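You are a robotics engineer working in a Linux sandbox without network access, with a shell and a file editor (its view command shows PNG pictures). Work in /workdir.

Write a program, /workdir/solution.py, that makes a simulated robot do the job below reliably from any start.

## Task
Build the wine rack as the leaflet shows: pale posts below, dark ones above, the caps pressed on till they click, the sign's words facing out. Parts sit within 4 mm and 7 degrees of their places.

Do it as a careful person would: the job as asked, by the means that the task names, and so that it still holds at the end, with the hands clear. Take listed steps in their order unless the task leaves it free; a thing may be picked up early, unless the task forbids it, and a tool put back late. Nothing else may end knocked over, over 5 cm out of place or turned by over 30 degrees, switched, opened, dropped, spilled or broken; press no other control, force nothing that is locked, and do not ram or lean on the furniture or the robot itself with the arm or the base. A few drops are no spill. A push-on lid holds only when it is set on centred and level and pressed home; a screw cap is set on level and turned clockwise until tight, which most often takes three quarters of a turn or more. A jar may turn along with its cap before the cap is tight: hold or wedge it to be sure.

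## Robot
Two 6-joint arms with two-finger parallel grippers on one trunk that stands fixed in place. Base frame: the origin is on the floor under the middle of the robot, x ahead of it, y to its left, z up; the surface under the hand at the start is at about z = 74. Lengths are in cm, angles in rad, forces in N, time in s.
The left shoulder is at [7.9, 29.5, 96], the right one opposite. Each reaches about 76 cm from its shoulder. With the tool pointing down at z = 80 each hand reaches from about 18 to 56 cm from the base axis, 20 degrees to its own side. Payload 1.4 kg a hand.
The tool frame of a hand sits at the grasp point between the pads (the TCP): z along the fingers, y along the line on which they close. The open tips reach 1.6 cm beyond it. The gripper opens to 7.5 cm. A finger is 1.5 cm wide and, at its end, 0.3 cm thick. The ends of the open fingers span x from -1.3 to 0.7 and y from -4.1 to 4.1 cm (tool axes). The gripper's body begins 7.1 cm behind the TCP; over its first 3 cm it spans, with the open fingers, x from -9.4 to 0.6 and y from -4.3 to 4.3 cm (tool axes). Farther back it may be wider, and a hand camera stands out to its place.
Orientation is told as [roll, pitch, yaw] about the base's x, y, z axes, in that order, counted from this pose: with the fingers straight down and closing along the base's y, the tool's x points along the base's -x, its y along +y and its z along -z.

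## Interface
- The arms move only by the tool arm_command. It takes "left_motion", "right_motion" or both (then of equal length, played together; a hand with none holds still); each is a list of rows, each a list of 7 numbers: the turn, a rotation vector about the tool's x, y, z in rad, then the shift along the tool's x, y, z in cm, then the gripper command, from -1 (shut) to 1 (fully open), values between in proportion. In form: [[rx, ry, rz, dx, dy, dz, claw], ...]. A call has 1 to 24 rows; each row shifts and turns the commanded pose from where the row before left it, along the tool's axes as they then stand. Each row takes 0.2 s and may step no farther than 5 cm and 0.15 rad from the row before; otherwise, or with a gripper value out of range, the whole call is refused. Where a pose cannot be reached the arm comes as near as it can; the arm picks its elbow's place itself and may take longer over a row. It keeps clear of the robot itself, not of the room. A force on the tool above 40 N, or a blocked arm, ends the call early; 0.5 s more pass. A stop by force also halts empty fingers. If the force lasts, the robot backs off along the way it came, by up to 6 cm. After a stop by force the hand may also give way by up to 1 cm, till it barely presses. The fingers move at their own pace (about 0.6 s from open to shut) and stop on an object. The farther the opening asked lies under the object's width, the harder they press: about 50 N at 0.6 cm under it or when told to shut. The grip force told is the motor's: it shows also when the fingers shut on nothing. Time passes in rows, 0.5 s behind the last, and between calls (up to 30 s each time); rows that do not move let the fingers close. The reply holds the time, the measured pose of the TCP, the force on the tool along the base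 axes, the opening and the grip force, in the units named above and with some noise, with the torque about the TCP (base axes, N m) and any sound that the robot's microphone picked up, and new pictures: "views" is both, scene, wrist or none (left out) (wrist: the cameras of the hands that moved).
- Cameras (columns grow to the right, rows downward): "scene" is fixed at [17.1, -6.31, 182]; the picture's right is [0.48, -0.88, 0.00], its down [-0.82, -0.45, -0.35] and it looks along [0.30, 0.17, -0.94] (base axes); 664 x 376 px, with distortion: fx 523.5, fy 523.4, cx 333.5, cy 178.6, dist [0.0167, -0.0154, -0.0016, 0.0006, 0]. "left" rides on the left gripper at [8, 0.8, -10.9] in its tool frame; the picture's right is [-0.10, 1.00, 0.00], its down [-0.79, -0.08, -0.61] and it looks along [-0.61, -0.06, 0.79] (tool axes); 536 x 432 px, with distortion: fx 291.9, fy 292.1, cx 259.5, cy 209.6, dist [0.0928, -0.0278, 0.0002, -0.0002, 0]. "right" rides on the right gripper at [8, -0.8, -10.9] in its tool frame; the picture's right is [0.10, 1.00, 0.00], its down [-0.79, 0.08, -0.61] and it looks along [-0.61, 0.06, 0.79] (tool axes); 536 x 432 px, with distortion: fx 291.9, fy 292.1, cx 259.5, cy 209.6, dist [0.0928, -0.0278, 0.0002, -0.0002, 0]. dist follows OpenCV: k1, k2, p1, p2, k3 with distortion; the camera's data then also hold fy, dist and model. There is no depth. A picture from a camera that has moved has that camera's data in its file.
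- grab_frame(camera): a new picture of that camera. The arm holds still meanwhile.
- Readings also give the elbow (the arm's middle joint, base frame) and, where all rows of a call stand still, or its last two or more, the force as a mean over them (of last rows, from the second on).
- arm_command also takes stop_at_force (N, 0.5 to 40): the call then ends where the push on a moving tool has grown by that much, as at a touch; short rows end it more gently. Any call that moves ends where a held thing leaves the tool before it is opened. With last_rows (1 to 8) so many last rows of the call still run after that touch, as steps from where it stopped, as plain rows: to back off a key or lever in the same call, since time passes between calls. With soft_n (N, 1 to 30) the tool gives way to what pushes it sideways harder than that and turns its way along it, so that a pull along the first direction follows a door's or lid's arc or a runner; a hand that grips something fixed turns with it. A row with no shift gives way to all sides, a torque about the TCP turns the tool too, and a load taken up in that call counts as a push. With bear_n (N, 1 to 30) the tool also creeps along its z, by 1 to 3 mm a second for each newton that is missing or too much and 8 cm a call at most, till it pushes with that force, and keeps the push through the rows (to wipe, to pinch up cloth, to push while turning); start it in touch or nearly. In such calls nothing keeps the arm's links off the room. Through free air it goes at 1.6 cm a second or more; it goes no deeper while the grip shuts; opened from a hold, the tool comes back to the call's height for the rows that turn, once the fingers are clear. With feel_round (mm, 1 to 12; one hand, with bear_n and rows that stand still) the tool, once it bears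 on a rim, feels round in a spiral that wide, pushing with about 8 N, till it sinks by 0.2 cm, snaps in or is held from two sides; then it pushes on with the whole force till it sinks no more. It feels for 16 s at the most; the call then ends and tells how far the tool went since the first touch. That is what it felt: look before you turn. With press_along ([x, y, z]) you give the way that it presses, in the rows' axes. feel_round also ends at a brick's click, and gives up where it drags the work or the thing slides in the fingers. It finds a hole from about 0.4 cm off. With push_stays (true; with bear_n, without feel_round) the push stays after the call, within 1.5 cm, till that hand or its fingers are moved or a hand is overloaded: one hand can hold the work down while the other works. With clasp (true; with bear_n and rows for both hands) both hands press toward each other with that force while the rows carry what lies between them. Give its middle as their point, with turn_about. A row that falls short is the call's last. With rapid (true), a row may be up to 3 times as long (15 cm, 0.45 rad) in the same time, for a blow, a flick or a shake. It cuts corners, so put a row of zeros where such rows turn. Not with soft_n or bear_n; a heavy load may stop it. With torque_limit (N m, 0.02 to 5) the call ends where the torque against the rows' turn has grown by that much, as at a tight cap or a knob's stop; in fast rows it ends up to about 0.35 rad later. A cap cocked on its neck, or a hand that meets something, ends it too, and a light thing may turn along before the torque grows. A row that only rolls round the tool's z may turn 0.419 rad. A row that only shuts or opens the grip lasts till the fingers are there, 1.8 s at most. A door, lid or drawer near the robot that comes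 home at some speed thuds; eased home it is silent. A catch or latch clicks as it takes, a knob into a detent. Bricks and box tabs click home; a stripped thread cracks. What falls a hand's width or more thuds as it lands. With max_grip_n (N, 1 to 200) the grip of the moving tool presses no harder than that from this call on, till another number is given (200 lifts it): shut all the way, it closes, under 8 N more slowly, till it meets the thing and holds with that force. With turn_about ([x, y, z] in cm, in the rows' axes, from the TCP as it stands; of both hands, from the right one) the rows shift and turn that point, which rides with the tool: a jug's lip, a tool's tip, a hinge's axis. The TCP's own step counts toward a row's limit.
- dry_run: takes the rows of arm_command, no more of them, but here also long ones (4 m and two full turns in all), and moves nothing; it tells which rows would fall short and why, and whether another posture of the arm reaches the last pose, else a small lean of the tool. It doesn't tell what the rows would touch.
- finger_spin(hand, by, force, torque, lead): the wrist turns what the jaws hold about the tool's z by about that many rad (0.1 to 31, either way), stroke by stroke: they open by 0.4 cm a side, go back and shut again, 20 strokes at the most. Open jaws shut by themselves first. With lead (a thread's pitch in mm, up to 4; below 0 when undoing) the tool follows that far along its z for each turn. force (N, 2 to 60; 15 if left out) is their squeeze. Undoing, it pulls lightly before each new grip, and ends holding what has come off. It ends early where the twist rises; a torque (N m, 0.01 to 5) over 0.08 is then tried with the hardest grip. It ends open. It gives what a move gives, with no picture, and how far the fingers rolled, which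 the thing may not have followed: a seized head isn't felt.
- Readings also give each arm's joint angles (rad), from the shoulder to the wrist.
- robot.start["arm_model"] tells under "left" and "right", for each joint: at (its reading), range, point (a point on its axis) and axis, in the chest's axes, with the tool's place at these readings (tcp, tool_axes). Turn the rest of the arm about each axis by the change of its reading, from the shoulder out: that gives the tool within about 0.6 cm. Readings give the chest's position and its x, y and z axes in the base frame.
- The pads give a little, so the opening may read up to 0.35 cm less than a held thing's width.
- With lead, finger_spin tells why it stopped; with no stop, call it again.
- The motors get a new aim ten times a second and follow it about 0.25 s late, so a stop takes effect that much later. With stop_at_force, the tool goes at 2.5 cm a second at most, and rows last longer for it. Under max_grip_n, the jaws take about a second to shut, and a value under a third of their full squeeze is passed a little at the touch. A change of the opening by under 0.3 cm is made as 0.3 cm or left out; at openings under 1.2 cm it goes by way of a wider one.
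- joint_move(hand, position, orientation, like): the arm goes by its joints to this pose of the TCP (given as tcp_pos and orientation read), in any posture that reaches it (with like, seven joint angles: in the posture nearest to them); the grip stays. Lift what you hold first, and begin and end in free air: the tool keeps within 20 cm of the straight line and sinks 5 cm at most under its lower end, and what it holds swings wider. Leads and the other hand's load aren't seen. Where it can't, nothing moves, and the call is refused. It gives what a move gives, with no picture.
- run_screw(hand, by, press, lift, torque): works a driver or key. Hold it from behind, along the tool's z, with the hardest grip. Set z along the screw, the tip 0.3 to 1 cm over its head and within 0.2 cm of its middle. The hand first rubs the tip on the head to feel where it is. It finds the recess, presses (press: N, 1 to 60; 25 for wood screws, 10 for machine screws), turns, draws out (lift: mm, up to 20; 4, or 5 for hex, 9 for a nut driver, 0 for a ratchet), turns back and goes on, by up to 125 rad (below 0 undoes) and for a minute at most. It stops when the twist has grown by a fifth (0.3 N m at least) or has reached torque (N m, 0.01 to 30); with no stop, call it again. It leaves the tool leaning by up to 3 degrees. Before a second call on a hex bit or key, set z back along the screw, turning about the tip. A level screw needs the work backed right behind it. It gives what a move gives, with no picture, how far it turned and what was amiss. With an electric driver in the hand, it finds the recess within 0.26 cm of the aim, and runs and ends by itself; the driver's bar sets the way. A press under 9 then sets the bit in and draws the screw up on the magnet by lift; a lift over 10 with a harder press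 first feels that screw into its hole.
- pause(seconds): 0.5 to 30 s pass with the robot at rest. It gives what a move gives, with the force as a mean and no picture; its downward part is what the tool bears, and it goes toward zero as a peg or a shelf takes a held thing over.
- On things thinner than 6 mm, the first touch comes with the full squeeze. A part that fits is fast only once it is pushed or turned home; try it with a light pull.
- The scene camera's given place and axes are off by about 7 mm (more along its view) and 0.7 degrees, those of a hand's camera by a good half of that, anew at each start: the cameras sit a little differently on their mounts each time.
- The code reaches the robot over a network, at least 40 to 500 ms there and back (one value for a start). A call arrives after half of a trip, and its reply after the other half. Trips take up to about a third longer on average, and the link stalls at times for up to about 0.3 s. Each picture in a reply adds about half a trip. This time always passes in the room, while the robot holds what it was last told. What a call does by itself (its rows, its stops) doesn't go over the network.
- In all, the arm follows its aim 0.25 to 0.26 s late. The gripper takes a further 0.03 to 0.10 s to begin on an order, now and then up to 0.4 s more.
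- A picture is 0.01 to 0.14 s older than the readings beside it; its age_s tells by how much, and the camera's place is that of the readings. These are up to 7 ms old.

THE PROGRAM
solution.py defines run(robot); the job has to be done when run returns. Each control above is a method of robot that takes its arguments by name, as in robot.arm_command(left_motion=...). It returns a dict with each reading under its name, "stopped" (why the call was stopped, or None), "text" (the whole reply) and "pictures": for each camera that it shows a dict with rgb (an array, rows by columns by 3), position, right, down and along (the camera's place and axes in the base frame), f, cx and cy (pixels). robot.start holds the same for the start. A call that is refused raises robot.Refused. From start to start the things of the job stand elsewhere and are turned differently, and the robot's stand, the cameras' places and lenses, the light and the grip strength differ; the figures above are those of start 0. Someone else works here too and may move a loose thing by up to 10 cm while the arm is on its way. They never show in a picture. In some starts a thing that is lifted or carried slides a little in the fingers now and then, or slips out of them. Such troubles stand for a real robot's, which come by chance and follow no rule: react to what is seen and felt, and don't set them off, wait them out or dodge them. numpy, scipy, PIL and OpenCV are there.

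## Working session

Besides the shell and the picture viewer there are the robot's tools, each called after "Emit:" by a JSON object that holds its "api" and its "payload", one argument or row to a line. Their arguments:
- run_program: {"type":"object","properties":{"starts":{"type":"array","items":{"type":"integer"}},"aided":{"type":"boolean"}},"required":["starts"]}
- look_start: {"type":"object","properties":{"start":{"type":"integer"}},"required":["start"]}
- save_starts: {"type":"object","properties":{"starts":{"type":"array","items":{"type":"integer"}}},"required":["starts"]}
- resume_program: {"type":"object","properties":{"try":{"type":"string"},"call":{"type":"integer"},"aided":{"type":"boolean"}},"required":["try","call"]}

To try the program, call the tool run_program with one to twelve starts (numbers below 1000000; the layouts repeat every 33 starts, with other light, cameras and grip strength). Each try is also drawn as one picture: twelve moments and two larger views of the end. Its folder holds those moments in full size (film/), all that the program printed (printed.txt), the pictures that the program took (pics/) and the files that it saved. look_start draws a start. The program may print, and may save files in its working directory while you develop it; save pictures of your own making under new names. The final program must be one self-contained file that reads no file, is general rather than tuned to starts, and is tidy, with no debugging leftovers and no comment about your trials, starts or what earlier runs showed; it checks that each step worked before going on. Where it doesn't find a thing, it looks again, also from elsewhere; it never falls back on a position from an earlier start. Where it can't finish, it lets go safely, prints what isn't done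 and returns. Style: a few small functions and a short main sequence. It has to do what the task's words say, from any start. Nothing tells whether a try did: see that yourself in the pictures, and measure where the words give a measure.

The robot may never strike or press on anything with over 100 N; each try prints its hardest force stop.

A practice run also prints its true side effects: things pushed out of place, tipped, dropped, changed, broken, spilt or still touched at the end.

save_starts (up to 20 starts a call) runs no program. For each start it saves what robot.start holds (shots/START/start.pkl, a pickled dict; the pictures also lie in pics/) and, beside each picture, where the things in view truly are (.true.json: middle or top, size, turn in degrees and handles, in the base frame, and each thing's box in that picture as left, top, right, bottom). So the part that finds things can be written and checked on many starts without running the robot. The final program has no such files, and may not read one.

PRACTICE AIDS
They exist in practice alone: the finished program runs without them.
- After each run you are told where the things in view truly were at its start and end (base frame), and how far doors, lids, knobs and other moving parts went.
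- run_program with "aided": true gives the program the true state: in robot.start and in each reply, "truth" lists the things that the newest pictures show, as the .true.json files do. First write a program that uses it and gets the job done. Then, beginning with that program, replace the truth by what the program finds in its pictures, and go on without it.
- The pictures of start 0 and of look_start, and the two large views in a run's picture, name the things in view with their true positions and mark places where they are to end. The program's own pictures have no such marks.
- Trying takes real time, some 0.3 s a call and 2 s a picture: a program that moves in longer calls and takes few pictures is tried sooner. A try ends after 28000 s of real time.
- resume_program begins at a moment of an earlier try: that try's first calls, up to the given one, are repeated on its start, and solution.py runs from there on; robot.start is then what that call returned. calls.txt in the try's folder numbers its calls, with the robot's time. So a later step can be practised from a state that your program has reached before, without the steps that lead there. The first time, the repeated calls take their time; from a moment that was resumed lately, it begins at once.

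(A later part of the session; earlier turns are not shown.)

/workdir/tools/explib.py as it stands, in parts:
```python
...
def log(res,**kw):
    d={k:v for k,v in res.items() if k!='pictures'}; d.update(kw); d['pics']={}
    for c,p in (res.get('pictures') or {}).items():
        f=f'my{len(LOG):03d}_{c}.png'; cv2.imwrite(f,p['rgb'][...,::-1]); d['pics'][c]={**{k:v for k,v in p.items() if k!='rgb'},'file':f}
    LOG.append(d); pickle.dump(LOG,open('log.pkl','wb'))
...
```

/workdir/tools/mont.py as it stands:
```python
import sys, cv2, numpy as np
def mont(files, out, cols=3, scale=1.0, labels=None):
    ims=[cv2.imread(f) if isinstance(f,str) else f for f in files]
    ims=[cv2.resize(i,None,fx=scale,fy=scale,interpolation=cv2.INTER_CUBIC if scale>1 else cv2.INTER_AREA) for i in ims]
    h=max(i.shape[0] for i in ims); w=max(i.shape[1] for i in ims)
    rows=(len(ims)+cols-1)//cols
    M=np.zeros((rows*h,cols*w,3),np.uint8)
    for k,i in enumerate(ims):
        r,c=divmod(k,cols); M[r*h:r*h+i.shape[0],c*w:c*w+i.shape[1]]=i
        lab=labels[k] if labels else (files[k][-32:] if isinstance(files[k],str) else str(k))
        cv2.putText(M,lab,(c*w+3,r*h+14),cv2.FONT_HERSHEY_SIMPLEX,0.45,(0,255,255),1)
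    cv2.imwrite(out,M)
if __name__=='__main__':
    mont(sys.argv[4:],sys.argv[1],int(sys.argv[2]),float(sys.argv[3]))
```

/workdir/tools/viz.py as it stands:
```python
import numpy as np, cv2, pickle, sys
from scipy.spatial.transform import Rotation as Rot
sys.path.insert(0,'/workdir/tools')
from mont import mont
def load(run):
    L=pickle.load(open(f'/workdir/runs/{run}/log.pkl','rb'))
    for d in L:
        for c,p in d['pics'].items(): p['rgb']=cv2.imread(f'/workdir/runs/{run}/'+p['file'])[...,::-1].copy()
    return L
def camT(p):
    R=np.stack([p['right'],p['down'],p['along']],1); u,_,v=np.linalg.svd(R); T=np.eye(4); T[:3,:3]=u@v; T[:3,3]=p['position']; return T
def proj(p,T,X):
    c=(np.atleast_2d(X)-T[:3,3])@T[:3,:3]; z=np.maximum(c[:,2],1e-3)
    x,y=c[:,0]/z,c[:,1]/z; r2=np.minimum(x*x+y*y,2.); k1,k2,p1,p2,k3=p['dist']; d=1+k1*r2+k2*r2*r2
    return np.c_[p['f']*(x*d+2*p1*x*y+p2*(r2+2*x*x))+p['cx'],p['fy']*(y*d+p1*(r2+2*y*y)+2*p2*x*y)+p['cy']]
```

View /workdir/view/a.png

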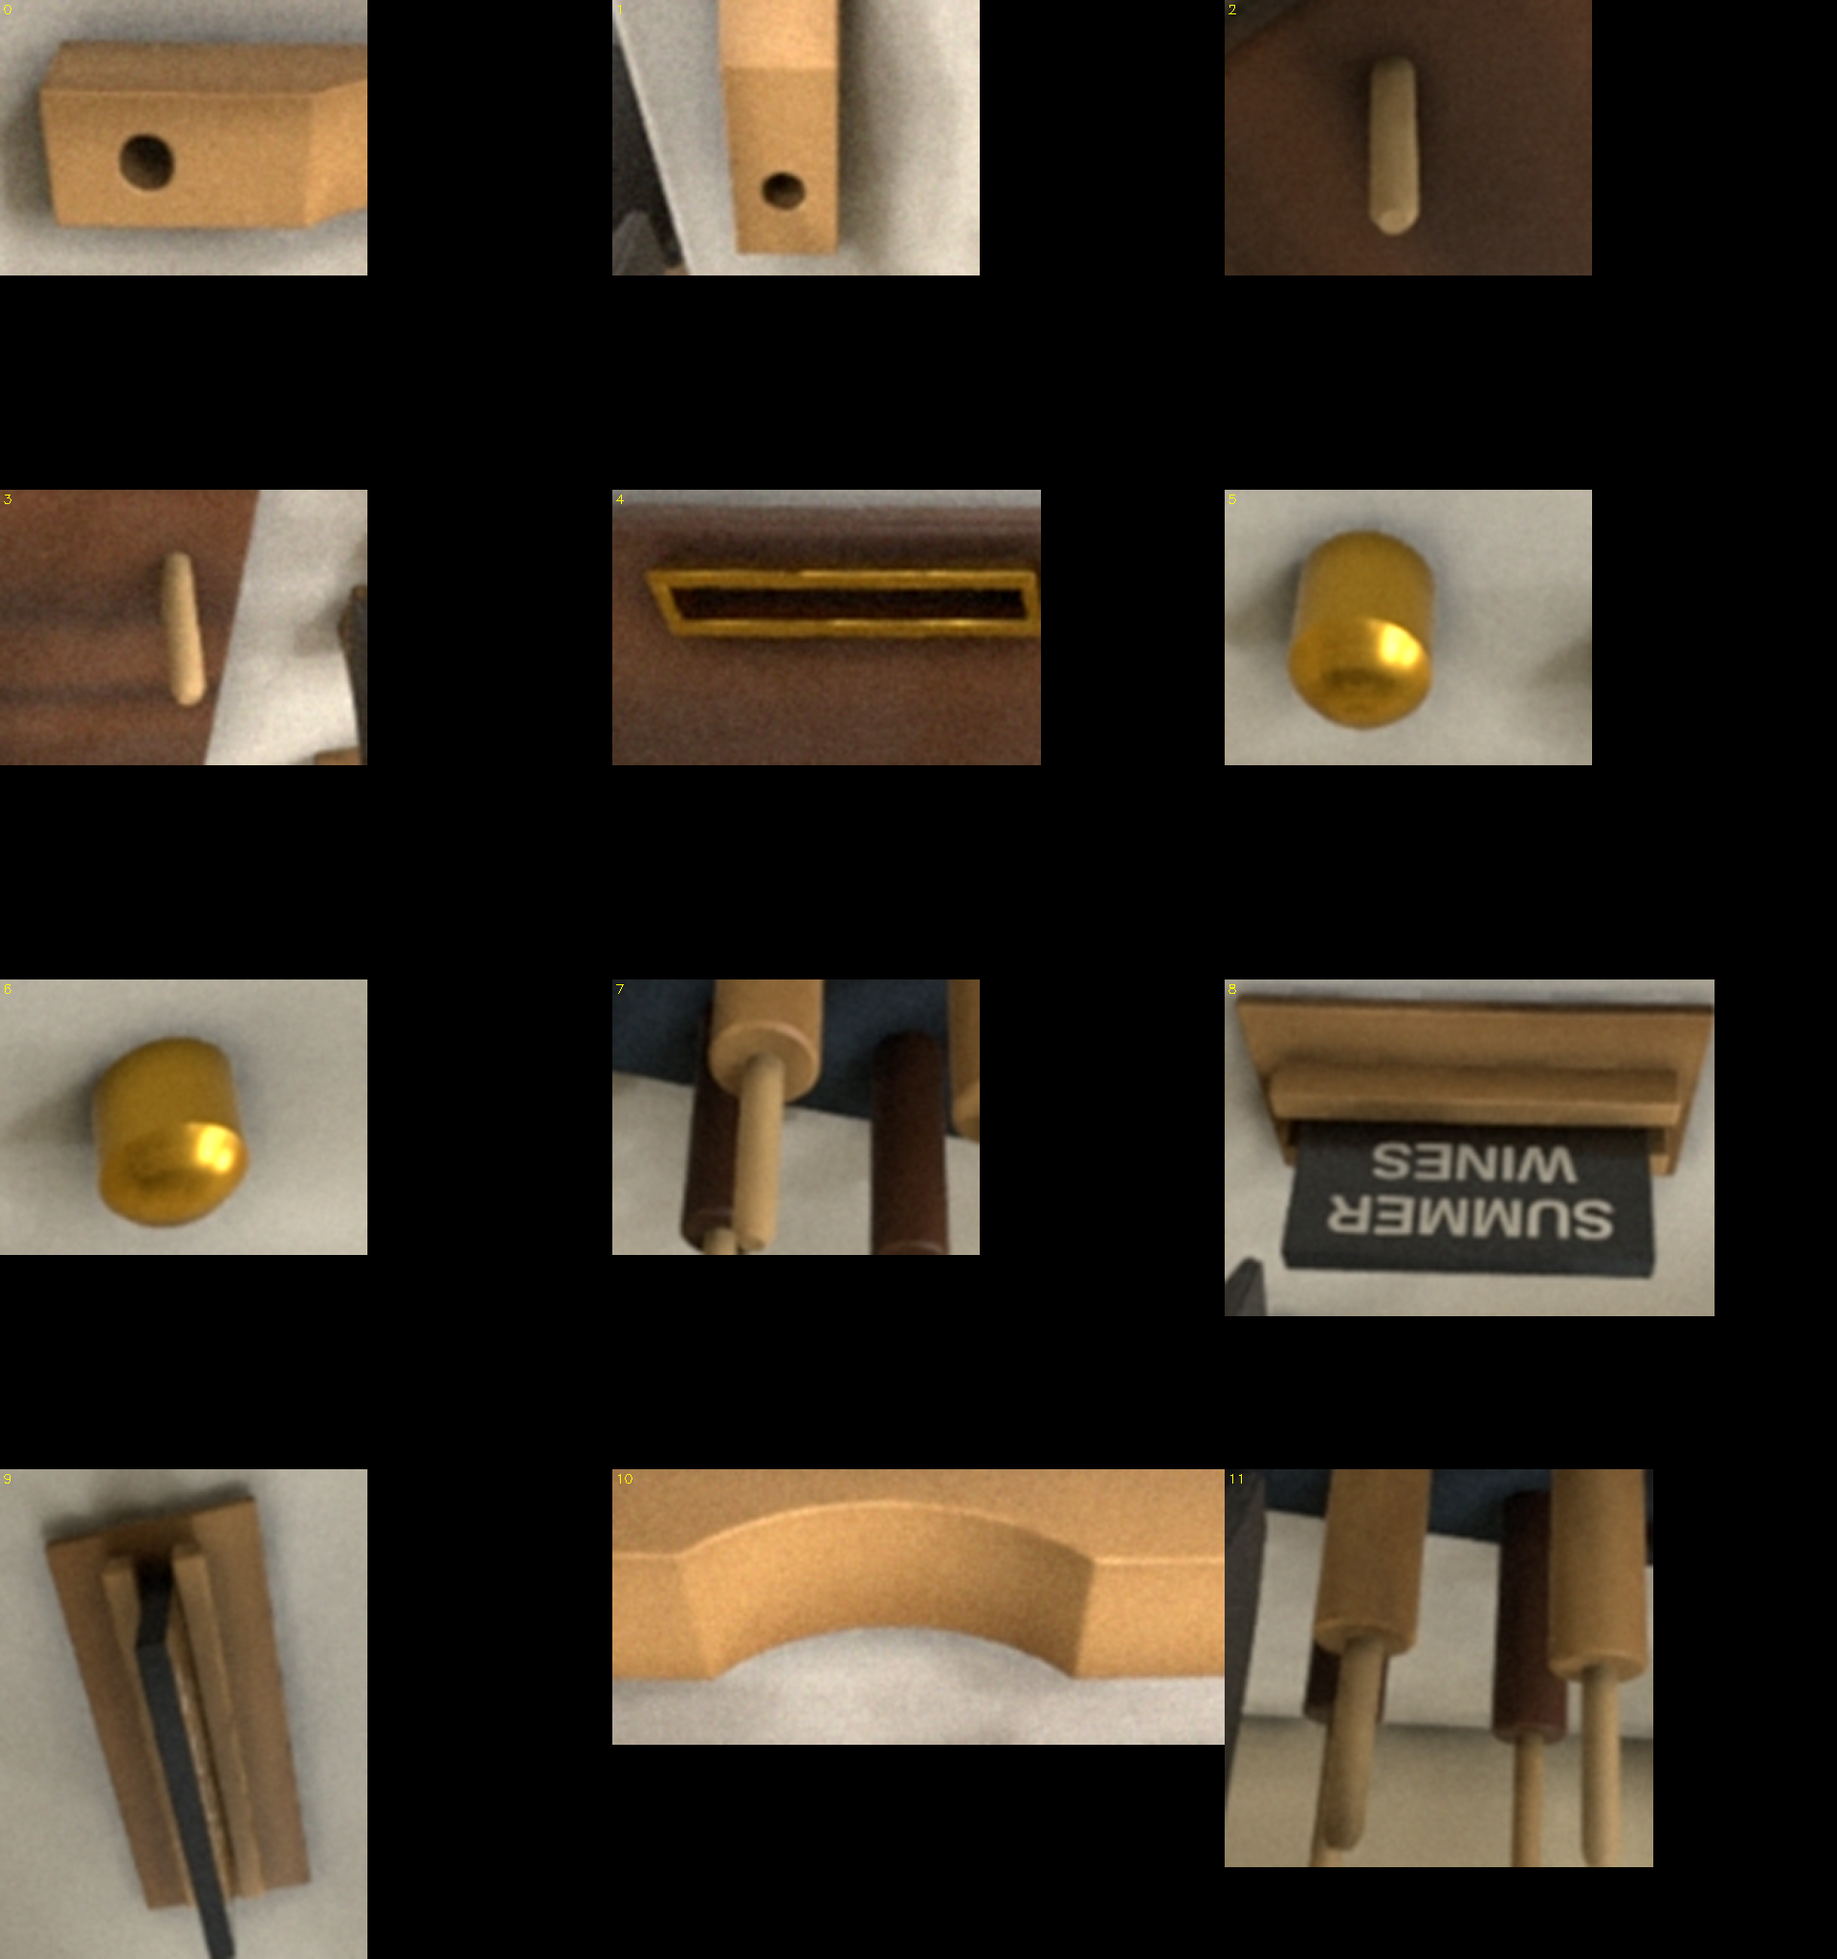

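```bash
cd /workdir; mkdir -p src; cat > src/a_base.py <<'E'
import cv2
import numpy as np
from scipy import ndimage
from scipy.spatial.transform import Rotation as Rot


# ---------------------------------------------------------------- rigid poses (4x4, cm)

def pose(p=(0, 0, 0), turn=(0, 0, 0)):
    T = np.eye(4)
    T[:3, :3] = cv2.Rodrigues(np.array(turn, float))[0]
    T[:3, 3] = p
    return T


def shift(x=0.0, y=0.0, z=0.0):
    return pose((x, y, z))


def flat(x, y, z, yaw=0.0):
    return pose((x, y, z), (0, 0, yaw))


def inv(T):
    out = np.eye(4)
    out[:3, :3] = T[:3, :3].T
    out[:3, 3] = -T[:3, :3].T @ T[:3, 3]
    return out


def apply(T, points):
    return np.asarray(points, float) @ T[:3, :3].T + T[:3, 3]


def twist(T):
    """The shift and the rotation vector of a pose."""
    return np.r_[T[:3, 3], Rot.from_matrix(T[:3, :3]).as_rotvec()]


def heading(T):
    return np.arctan2(T[1, 0], T[0, 0])


def wrap(angle):
    return (angle + np.pi) % (2 * np.pi) - np.pi


def unit(v):
    return v / np.maximum(np.linalg.norm(v, axis=-1, keepdims=True), 1e-9)
E
cat > tools/geo0.py <<'E'
# parametrised geometry, for measuring only
import numpy as np
WOOD,DARK,BRASS,BLUE,BLACK,DOWEL,HOLE,GREY,BEIGE=range(9)
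def box(x0,x1,y0,y1,z0,z1): return np.array([(x,y,z) for x in (x0,x1) for y in (y0,y1) for z in (z0,z1)],float)
def lathe(prof,x=0,y=0,n=24):
    a=np.arange(n)*2*np.pi/n
    return np.vstack([np.c_[x+r*np.cos(a),y+r*np.sin(a),np.full(n,z)] for r,z in prof])
def slab(x0,x1,y0,y1,z0,z1,nx,ny):
    xs,ys=np.linspace(x0,x1,nx+1),np.linspace(y0,y1,ny+1)
    return [box(xs[i],xs[i+1],ys[j],ys[j+1],z0,z1) for i in range(nx) for j in range(ny)]
G=dict(bl=16,bw=9.85,bh=1.6,dx=14.1,dy0=-4.0,dy1=8.0,dtop=6.0,dr=.4,dtip=.25,dch=.3,sy=-7.8,sl=4.0,sw=.75,sh=.7,sil=3.7,siw=.45,
       rl=15.6,rw=1.1,rh=2.8,hx=14.1,hr=.465,sp=8.4,sc=2.95,sd=1.1,pr=1.1,pb=7.2,pt=11.6,cr=1.1,cb=1.8,ct=2.3,
       ml=11.,mx0=-11,mx1=5,mh=.8,gl=3.5,gw=.3,gh=4.2,tl=4.2,tw=2,th=.4,tjl=3.7,tj0=.5,tj1=.9,tjh=1.5)
def dowel(g,x,y,z0,z1):
    return [(lathe([(g['dr'],z0),(g['dr'],z0+2.8)],x,y,16),DOWEL,0),(lathe([(g['dr'],z0+2.8),(g['dr'],z1-g['dch']),(g['dtip'],z1)],x,y,16),DOWEL,0)]
def base(g):
    P=[(b,DARK,100) for b in slab(-g['bl'],g['bl'],-g['bw'],g['bw'],0,g['bh'],6,4)]
    for x in (-g['dx'],g['dx']):
        for y in (g['dy0'],g['dy1']): P+=dowel(g,x,y,g['bh'],g['dtop'])
    z0,z1=g['bh'],g['bh']+g['sh']; y=g['sy']
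    for s in (-1,1):
        P+=[(b,BRASS,0) for b in slab(-g['sl'],g['sl'],y+s*g['siw'],y+s*g['sw'],z0,z1,3,1)]
        P+=[(box(s*g['sil'],s*g['sl'],y-g['siw'],y+g['siw'],z0,z1),BRASS,0)]
    P+=[(box(-g['sil'],g['sil'],y-g['siw'],y+g['siw'],z1,z1),HOLE,-3)]
    return P
def rail(g):
    R=(g['sc']**2+g['sd']**2)/(2*g['sd']); u=np.linspace(-g['sc'],g['sc'],7); h=g['rh']-g['sd']+R-np.sqrt(R*R-u*u)
    xs=np.r_[-g['rl'],-2*g['hx']+g['rl'],u-g['sp'],u,u+g['sp'],2*g['hx']-g['rl'],g['rl']]; hs=np.r_[g['rh'],g['rh'],h,h,h,g['rh'],g['rh']]
    P=[(np.array([(xs[k],y,z) for k in (i,i+1) for y in (-g['rw'],g['rw']) for z in (0,hs[k])]),WOOD,0) for i in range(len(xs)-1)]
    return P+[(lathe([(g['hr'],g['rh'])],s*g['hx'],0,16),HOLE,-.3) for s in (-1,1)]
def post(g,paint):
    zs=np.linspace(0,g['pb'],4)
    return [(lathe([(g['pr'],zs[i]),(g['pr'],zs[i+1])]),paint,0) for i in range(3)]+dowel(g,0,0,g['pb'],g['pt'])
def cap(g):
    return [(lathe([(g['cr'],0)]+[(g['cr']*np.cos(a),g['cb']+(g['ct']-g['cb'])*np.sin(a)) for a in (0,.4,.8,1.2,1.5)]),BRASS,0)]
def mat(g): return [(b,BLUE,100) for b in slab(-g['ml'],g['ml'],g['mx0'],g['mx1'],0,g['mh'],4,3)]
def sign(g): return [(b,BLACK,0) for b in slab(-g['gl'],g['gl'],-g['gw'],g['gw'],1.1,g['gh'],3,1)]
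def stand(g):
    return [(b,WOOD,50) for b in slab(-g['tl'],g['tl'],-g['tw'],g['tw'],0,g['th'],2,1)]+[(b,WOOD,0) for s in (-1,1) for b in slab(-g['tjl'],g['tjl'],s*g['tj0'],s*g['tj1'],g['th'],g['tjh'],3,1)]
SH=dict(base=base,rail=rail,pale=lambda g:post(g,WOOD),dark=lambda g:post(g,DARK),cap=cap,mat=mat,sign=sign,stand=stand)
E
cat > tools/meas.py <<'E'
import sys; sys.path[:0]=['/workdir/tools','/workdir/src']
from viz import *; from a_base import *; from geo0 import *
MEAN=np.array([[.33,-.55,.0],[.42,-.2,-1.1],[.3,-1.4,-.3],[-.45,.3,-1.1],[0,0,-1.2],[.22,-.38,0],[.4,-.4,-1.7],[0,0,0],[.06,-.25,-.2]])
SIG=np.array([[.07,.12,.35],[.15,.15,.35],[.12,.4,.5],[.15,.12,.4],[.07,.07,.45],[.06,.1,.35],[.2,.3,.4],[.04,.06,.35],[.05,.08,.35]])
class V:
    def __init__(s,p):
        s.p=p; s.T0=camT(p); s.T=s.T0.copy(); s.rgb=p['rgb'].astype(np.float32)
        b=cv2.GaussianBlur(s.rgb,(0,0),.8)+2
        s.F=F=np.dstack([np.log(b[...,0]/b[...,1])-.074,np.log(b[...,2]/b[...,1])+.117,np.log(b[...,1]/100)])
        ll=np.stack([-3*np.log1p((((F-m)/g)**2).sum(2)/3)-np.log(g).sum() for m,g in zip(MEAN,SIG)])
        P=np.exp(ll-ll.max(0)); s.P=(P/P.sum(0)).astype(np.float32)
        s.P[WOOD]=s.P[DOWEL]=s.P[WOOD]+s.P[DOWEL]; s.P[HOLE]=s.P[DARK]=s.P[HOLE]+s.P[DARK]
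        blk=(cv2.GaussianBlur(s.P[BLACK],(0,0),2)>.5).astype(np.uint8); n,lab=cv2.connectedComponents(cv2.morphologyEx(blk,cv2.MORPH_OPEN,np.ones((5,5))))
        s.mask=cv2.dilate((lab==lab[400,260]).astype(np.uint8),np.ones((9,9)))>0
def outline(v,parts,g):
    H,W=v.rgb.shape[:2]; items=[]; eye=v.T[:3,3]
    for j,(kind,T) in enumerate(parts):
        for k,(pts,paint,bias) in enumerate(SH[kind](g)):
            X=apply(T,pts)
            if ((X-eye)@v.T[:3,2]).min()<1.5: continue
            if paint==HOLE and X[0,2]>eye[2]-1: continue
            px=proj(v.p,v.T,X)
            if px[:,0].max()<0 or px[:,1].max()<0 or px[:,0].min()>W or px[:,1].min()>H: continue
            h=cv2.convexHull(px.astype(np.float32),returnPoints=False)[:,0]
            items.append((np.linalg.norm(X.mean(0)-eye)+bias,j,k,paint,h,px,X))
    items.sort(key=lambda t:-t[0]); ids=np.full((H,W),-1,np.int32); out=[]
    for i,(_,j,k,paint,h,px,X) in enumerate(items):
        cv2.fillConvexPoly(ids,np.round(px[h]*16).astype(np.int32),i,8,4)
        for a,b in zip(h,np.roll(h,-1)):
            d=px[b]-px[a]; l=np.hypot(*d); n=min(int(l/3+np.random.rand()),60)
            for f in (np.arange(n)+.5)/max(n,1): out.append((i,j,k,a,b,f,d[1]/l,-d[0]/l,*(X[a]*(1-f)+X[b]*f)))
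    if not out: return None
    o=np.array(out); px=proj(v.p,v.T,o[:,8:11]); n=o[:,6:8]
    ok=(px>5).all(1)&(px<(W-6,H-6)).all(1); o,px,n=o[ok],px[ok],n[ok]
    at=lambda im,q:im[np.round(q[:,1]).astype(int),np.round(q[:,0]).astype(int)]
    paints=np.array([t[3] for t in items]+[GREY]); same=np.array([WOOD,DARK,BRASS,BLUE,BLACK,WOOD,DARK,GREY]); i=o[:,0].astype(int)
    a,b=at(ids,px-1.5*n),at(ids,px+2*n)
    ok=(a==i)&(b<i)&(same[paints[b]]!=same[paints[i]])&~at(v.mask,px)&(same[paints[at(ids,px+3.5*n)]]!=same[paints[i]])
    return o[ok],px[ok],n[ok],paints[i][ok],paints[b][ok],ids,paints
def match(v,parts,g,reach):
    r=outline(v,parts,g)
    if r is None: return None
    o,px,n,pin,pout,ids,paints=r
    s=np.arange(-reach-3,reach+4); Q=px[:,None]+n[:,None]*s[None,:,None]
    P=ndimage.map_coordinates(v.P,[pin[:,None]+0*Q[...,0],Q[...,1],Q[...,0]],order=1,mode='nearest')
    sc=(P[:,0:-6]+P[:,1:-5]+P[:,2:-4]-P[:,4:-2]-P[:,5:-1]-P[:,6:])/3; s=s[3:-3]
    k=(sc*np.exp(-.5*(s/reach)**2)).argmax(1); best=sc[np.arange(len(k)),k]; d=s[k].astype(float)
    t=np.arange(-3,3.1,.5); Q=(px[:,None]+n[:,None]*(d[:,None]+t)[...,None]).astype(np.float32); tg=np.c_[-n[:,1],n[:,0]][:,None].astype(np.float32)
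    C=sum(cv2.remap(v.rgb,Q+tg*e,None,cv2.INTER_CUBIC,borderMode=cv2.BORDER_REPLICATE) for e in (-1,0,1))/3
    dc=C[:,-2:].mean(1)-C[:,:2].mean(1); con=np.linalg.norm(dc,axis=1)
    G_=np.maximum(np.einsum('nkc,nc->nk',C[:,2:]-C[:,:-2],unit(dc)),0); G_=np.maximum(G_-.4*G_.max(1,keepdims=True),0)+1e-6
    d+=G_@t[1:-1]/G_.sum(1)
    m=px+n*d[:,None]; mi=np.clip(np.round(m).astype(int),0,[535,431])
    ok=(best>.35)&(con>15)&~v.mask[mi[:,1],mi[:,0]]
    return dict(o=o[ok],m=m[ok],n=n[ok],d=d[ok],pin=pin[ok],pout=pout[ok],px=px[ok],miss=px[~ok])
def draw(v,M,z=1):
    im=cv2.resize(np.clip(v.rgb[...,::-1]*1.3,0,255).astype(np.uint8),None,fx=z,fy=z,interpolation=cv2.INTER_CUBIC)
    if M:
        for q in M['miss']: cv2.circle(im,tuple(np.round((q+.5)*z-.5).astype(int).tolist()),1,(255,0,0),-1)
        for q,d in zip(M['px'],M['d']): cv2.circle(im,tuple(np.round((q+.5)*z-.5).astype(int).tolist()),1,(0,255,0) if abs(d)<.8 else (0,0,255),-1)
    return im
def pts(M,parts,g,cache=None):
    o=M['o']; X=np.zeros((len(o),3))
    for j in np.unique(o[:,1]).astype(int):
        kind,T=parts[j]
        if kind not in cache:
            S=[p[0] for p in SH[kind](g)]; cache[kind]=(np.vstack(S),np.cumsum([0]+[len(p) for p in S]))
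        A,off=cache[kind]; i=o[:,1]==j; b=off[o[i,2].astype(int)]; f=o[i,5:6]
        X[i]=apply(T,A[b+o[i,3].astype(int)]*(1-f)+A[b+o[i,4].astype(int)]*f)
    return X
def bundle(views,parts,g,reach,gfree=(),psig=None,csig=(1,1,1,.05,.05,.05),scale=None,parts0=None):
    Ms=[match(v,parts,g,reach) for v in views]; scale=scale or max(.4,reach/5)
    nv,npart=len(views),len(parts); N=6*nv+6*npart+len(gfree)
    for it in range(4):
        Hs=np.zeros((N,N)); b=np.zeros(N); c0={}; cs={k:{} for k in gfree}; allr=[]
        for i,(v,M) in enumerate(zip(views,Ms)):
            sl=slice(6*i,6*i+6); w=1/np.array(csig)**2; Hs[sl,sl]+=np.diag(w); b[sl]-=w*twist(inv(v.T0)@v.T)
            if not M or not len(M['d']): continue
            X=pts(M,parts,g,c0); res=lambda X:((proj(v.p,v.T,X)-M['m'])*M['n']).sum(1); r=res(X); M['r']=r; allr.append(r)
            D=np.stack([(res(X+e*1e-3)-r)/1e-3 for e in np.eye(3)],1); J=np.zeros((len(r),N))
            jac=lambda T,i:np.c_[D[i]@T[:3,:3],np.cross(X[i]-T[:3,3],D[i])@T[:3,:3]]
            J[:,sl]=-jac(v.T,slice(None))
            for j in np.unique(M['o'][:,1]).astype(int):
                k=M['o'][:,1]==j; J[k,6*nv+6*j:6*nv+6*j+6]=jac(parts[j][1],k)
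            for k,name in enumerate(gfree): J[:,6*nv+6*npart+k]=((pts(M,parts,{**g,name:g[name]+1e-3},cs[name])-X)*D).sum(1)/1e-3
            w=1/(1+(r/scale)**2)**2/(3*scale)**2; Hs+=J.T@(J*w[:,None]); b-=J.T@(w*r)
        for j in range(npart):
            sl=slice(6*nv+6*j,6*nv+6*j+6); w=1/np.array(psig[j] if psig else [1e-4]*6)**2; Hs[sl,sl]+=np.diag(w)
            if parts0: b[sl]-=w*twist(inv(parts0[j][1])@parts[j][1])
        for k in range(len(gfree)): Hs[-1-k,-1-k]+=10
        x=np.linalg.solve(Hs,b)
        for i,v in enumerate(views): v.T=v.T@pose(x[6*i:6*i+3],x[6*i+3:6*i+6])
        for j in range(npart): y=x[6*nv+6*j:6*nv+6*j+6]; parts[j]=(parts[j][0],parts[j][1]@pose(y[:3],y[3:]))
        for k,name in enumerate(gfree): g[name]+=x[6*nv+6*npart+k]
    C=np.linalg.inv(Hs)
    for i,v in enumerate(views): v.sd=np.sqrt(np.diag(C)[6*i:6*i+6])
    return Ms,np.sqrt(np.diag(C)[6*nv+6*npart:]),np.concatenate(allr) if allr else np.zeros(1)
def truth_parts(tr):
    P=[]; K={'rack base':'base','scalloped rail':'rail','pale post':'pale','dark post':'dark','slate sign':'sign','brass cap':'cap'}
    for t in tr: P.append((K[t['name']],flat(*t['centre'][:2],t['foot_top_z'][0],np.radians(t['yaw']))))
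    return P
E
cat > tools/m1.py <<'E'
from meas import *
L=load('004_start0'); parts=truth_parts(L[0]['truth']); g=dict(G)
views=[V(list(d['pics'].values())[0]) for d in L[2:39]]
for v in views:
    for reach in (20,14,8,5,3): Ms,_,r=bundle([v],list(parts),g,reach)
    v.M=match(v,parts,g,3)
pickle.dump([v.T for v in views],open('/workdir/view/T.pkl','wb'))
mont([draw(views[i-2],views[i-2].M) for i in [4,6,7,12,19,23,26,27,29,31,35,38]],'/workdir/view/a.png',4,.9)
E
cd tools; time python3 m1.py
```

```text
real	0m26.806s
user	0m41.258s
sys	0m1.472s
```

View /workdir/view/a.png

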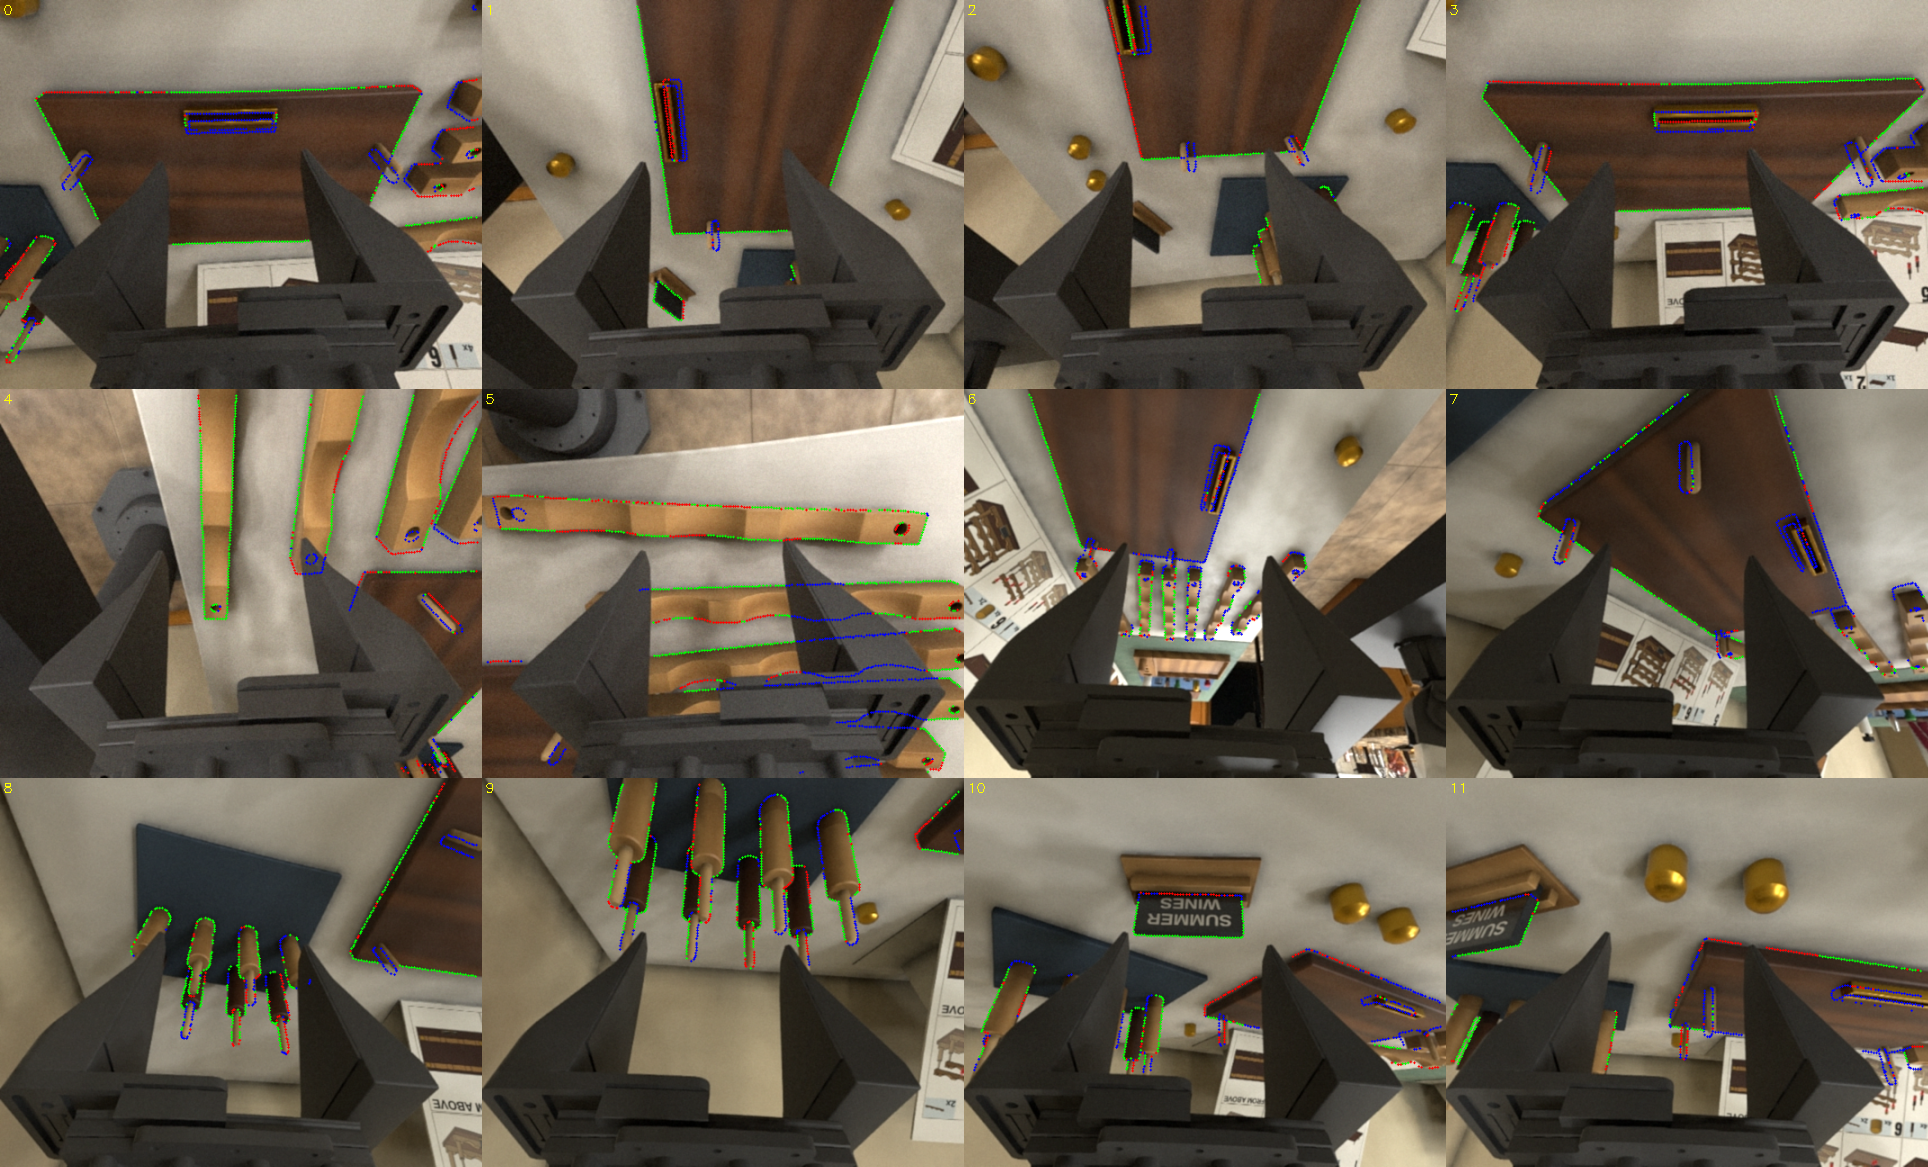

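```bash
cd /workdir/tools; cat > m2.py <<'E'
from meas import *
np.set_printoptions(precision=3,suppress=True,linewidth=170)
L=load('004_start0'); parts=truth_parts(L[0]['truth']); g=dict(G); g.update(sy=-8.3,dy0=-4.2,dy1=8.2,dx=14.1)
views=[V(list(d['pics'].values())[0]) for d in L[2:39]]
for v,T in zip(views,pickle.load(open('/workdir/view/T.pkl','rb'))): v.T=T
def hit(i,u,z):
    v=views[i-2]; p=v.p; x=cv2.undistortPoints(np.array([[u]],float),np.array([[p['f'],0,p['cx']],[0,p['fy'],p['cy']],[0,0,1]]),p['dist'])[0,0]
    d=v.T[:3,:3]@np.r_[x,1]; return v.T[:3,3]+d*(z-v.T[2,3])/d[2]
mc=np.mean([T[:3,3] for k,T in parts if k in('pale','dark')],0); M=flat(mc[0],mc[1],74,np.radians(-98))
print('mat corners',[apply(inv(M),hit(29,u,74.8)) for u in [(152,50),(379,108)]],apply(inv(M),hit(7,(447,196),74.8)))
import geo0
geo0.SH['mat']=lambda g:[(b,BLUE,100) for b in slab(-g['ml'],g['ml'],g['mx0'],g['mx1'],0,g['mh'],4,3)]
g.update(ml=10.4,mx0=-12.5,mx1=5.5)
parts.append(('mat',M)); S=[T for k,T in parts if k=='sign'][0]; parts.append(('stand',flat(34.2,-18.1,74,heading(S))))
for u in [(245,103),(354,118)]: c=hit(38,u,75.2); parts.append(('cap',flat(c[0],c[1],74)))
c=hit(6,(88,182),75.2); parts.append(('cap',flat(c[0],c[1],74))); c=hit(7,(486,135),75.2); parts.append(('cap',flat(c[0],c[1],74)))
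p0=list(parts)
ps=[{'base':(.03,.03,1e-4,1e-4,1e-4,.005),'rail':(.04,.04,1e-4,1e-4,1e-4,.005),'pale':(.04,.04,1e-4,.002,.002,1e-4),'dark':(.04,.04,1e-4,.002,.002,1e-4),'sign':(.05,.05,1e-4,.05,1e-4,.02),'cap':(1,1,1e-4,1e-4,1e-4,1e-4)}.get(k,(.2,.2,1e-4,1e-4,1e-4,.01)) for k,T in parts]
fixed=['bl','bw','rl','rh']
free=[k for k in g if k not in fixed]
for reach in (10,8,6,4,3,3,2,2):
    Ms,sd,r=bundle(views,parts,g,reach,free if reach<5 else ['sy','dy0','dy1','dx','ml','mx0','mx1','hx','sp','bh','pb'],ps,parts0=p0)
    print(reach,len(r),np.median(abs(r)))
print({k:(round(g[k],3),round(s,3)) for k,s in zip(free,sd.tolist())})
for (k,T),(_,T0) in zip(parts,p0): print(k,T[:3,3],np.degrees(heading(T)).round(2),np.degrees(twist(inv(T0)@T)[3:]))
pickle.dump(([v.T for v in views],parts,g),open('/workdir/view/T2.pkl','wb'))
mont([draw(views[i-2],Ms[i-2]) for i in [4,6,7,12,19,23,26,27,29,31,35,38]],'/workdir/view/a.png',4,.9)
E
time python3 m2.py | sed 's/np.float64//g'
```

```text
mat corners [array([ 10.201, -12.144,   0.8  ]), array([-10.313, -11.845,   0.8  ])] [-10.785   8.293   0.8  ]
10 23878 0.48503296794040796
8 24416 0.41186137315453863
6 24243 0.3654779032936299
4 23972 0.23500036605655983
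3 24048 0.21578679116461008
3 24087 0.2146913879811641
2 23476 0.1995710745260128
2 23352 0.19728475538757007
{'bh': ((1.498), 0.011), 'dx': ((14.021), 0.009), 'dy0': ((-4.803), 0.014), 'dy1': ((7.228), 0.016), 'dtop': ((5.926), 0.045), 'dr': ((0.409), 0.004), 'dtip': ((0.243), 0.041), 'dch': ((0.3), 0.052), 'sy': ((-8.619), 0.008), 'sl': ((3.949), 0.014), 'sw': ((0.65), 0.007), 'sh': ((0.979), 0.016), 'sil': ((3.622), 0.024), 'siw': ((0.322), 0.004), 'rw': ((1.072), 0.002), 'hx': ((14.026), 0.01), 'hr': ((0.44), 0.006), 'sp': ((8.398), 0.014), 'sc': ((2.969), 0.017), 'sd': ((1.332), 0.009), 'pr': ((1.103), 0.004), 'pb': ((7.288), 0.017), 'pt': ((11.566), 0.039), 'cr': ((1.076), 0.006), 'cb': ((1.716), 0.033), 'ct': ((2.048), 0.059), 'ml': ((10.447), 0.013), 'mx0': ((-11.93), 0.15), 'mx1': ((5.94), 0.152), 'mh': ((0.713), 0.02), 'gl': ((3.484), 0.015), 'gw': ((0.236), 0.016), 'gh': ((4.119), 0.022), 'tl': ((4.456), 0.016), 'tw': ((2.062), 0.014), 'th': ((0.256), 0.044), 'tjl': ((3.778), 0.093), 'tj0': ((0.435), 0.148), 'tj1': ((1.032), 0.062), 'tjh': ((1.443), 0.071)}
base [48.3   10.784 74.   ] -94.81 [-0.002  0.     0.191]
rail [26.576 40.698 74.   ] -97.49 [ 0.    -0.    -0.493]
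rail [34.31  45.624 74.   ] -93.38 [-0.     0.    -0.384]
rail [40.538 47.047 74.   ] -88.28 [ 0.     0.    -0.278]
rail [45.792 47.529 74.   ] -90.1 [ 0.   0.  -0.1]
rail [51.071 46.128 74.   ] -95.11 [ 0.    0.   -0.11]
rail [58.787 46.402 74.   ] -83.93 [-0.     0.     0.069]
dark [ 61.222 -15.217  74.8  ] -98.0 [-0.013  0.044  0.   ]
dark [ 60.469 -20.382  74.8  ] -98.0 [0.026 0.024 0.   ]
dark [ 59.699 -25.508  74.8  ] -98.0 [-0.002  0.035  0.   ]
dark [ 58.991 -30.714  74.8  ] -98.0 [ 0.003 -0.002 -0.   ]
pale [ 55.29 -14.36  74.8 ] -98.0 [0.041 0.04  0.   ]
pale [ 54.517 -19.506  74.8  ] -98.0 [ 0.011 -0.014  0.   ]
pale [ 53.769 -24.643  74.8  ] -98.0 [0.004 0.074 0.   ]
pale [ 53.005 -29.79   74.8  ] -98.0 [-0.001 -0.02  -0.   ]
sign [ 34.205 -18.053  74.4  ] -65.16 [-0.141 -0.    -0.159]
mat [ 57.12  -22.535  74.   ] -98.43 [-0.     0.    -0.426]
stand [ 34.293 -17.979  74.   ] -65.2 [-0.    -0.    -0.201]
cap [30.399 -7.461 74.   ] 0.0 [-0.  0.  0.]
cap [30.589 -2.096 74.   ] -0.0 [ 0.  0. -0.]
cap [26.985  7.348 74.   ] 0.0 [ 0. -0.  0.]
cap [67.04  -4.049 74.   ] -0.0 [-0. -0. -0.]
real	1m2.845s
user	1m30.715s
sys	0m1.479s
```

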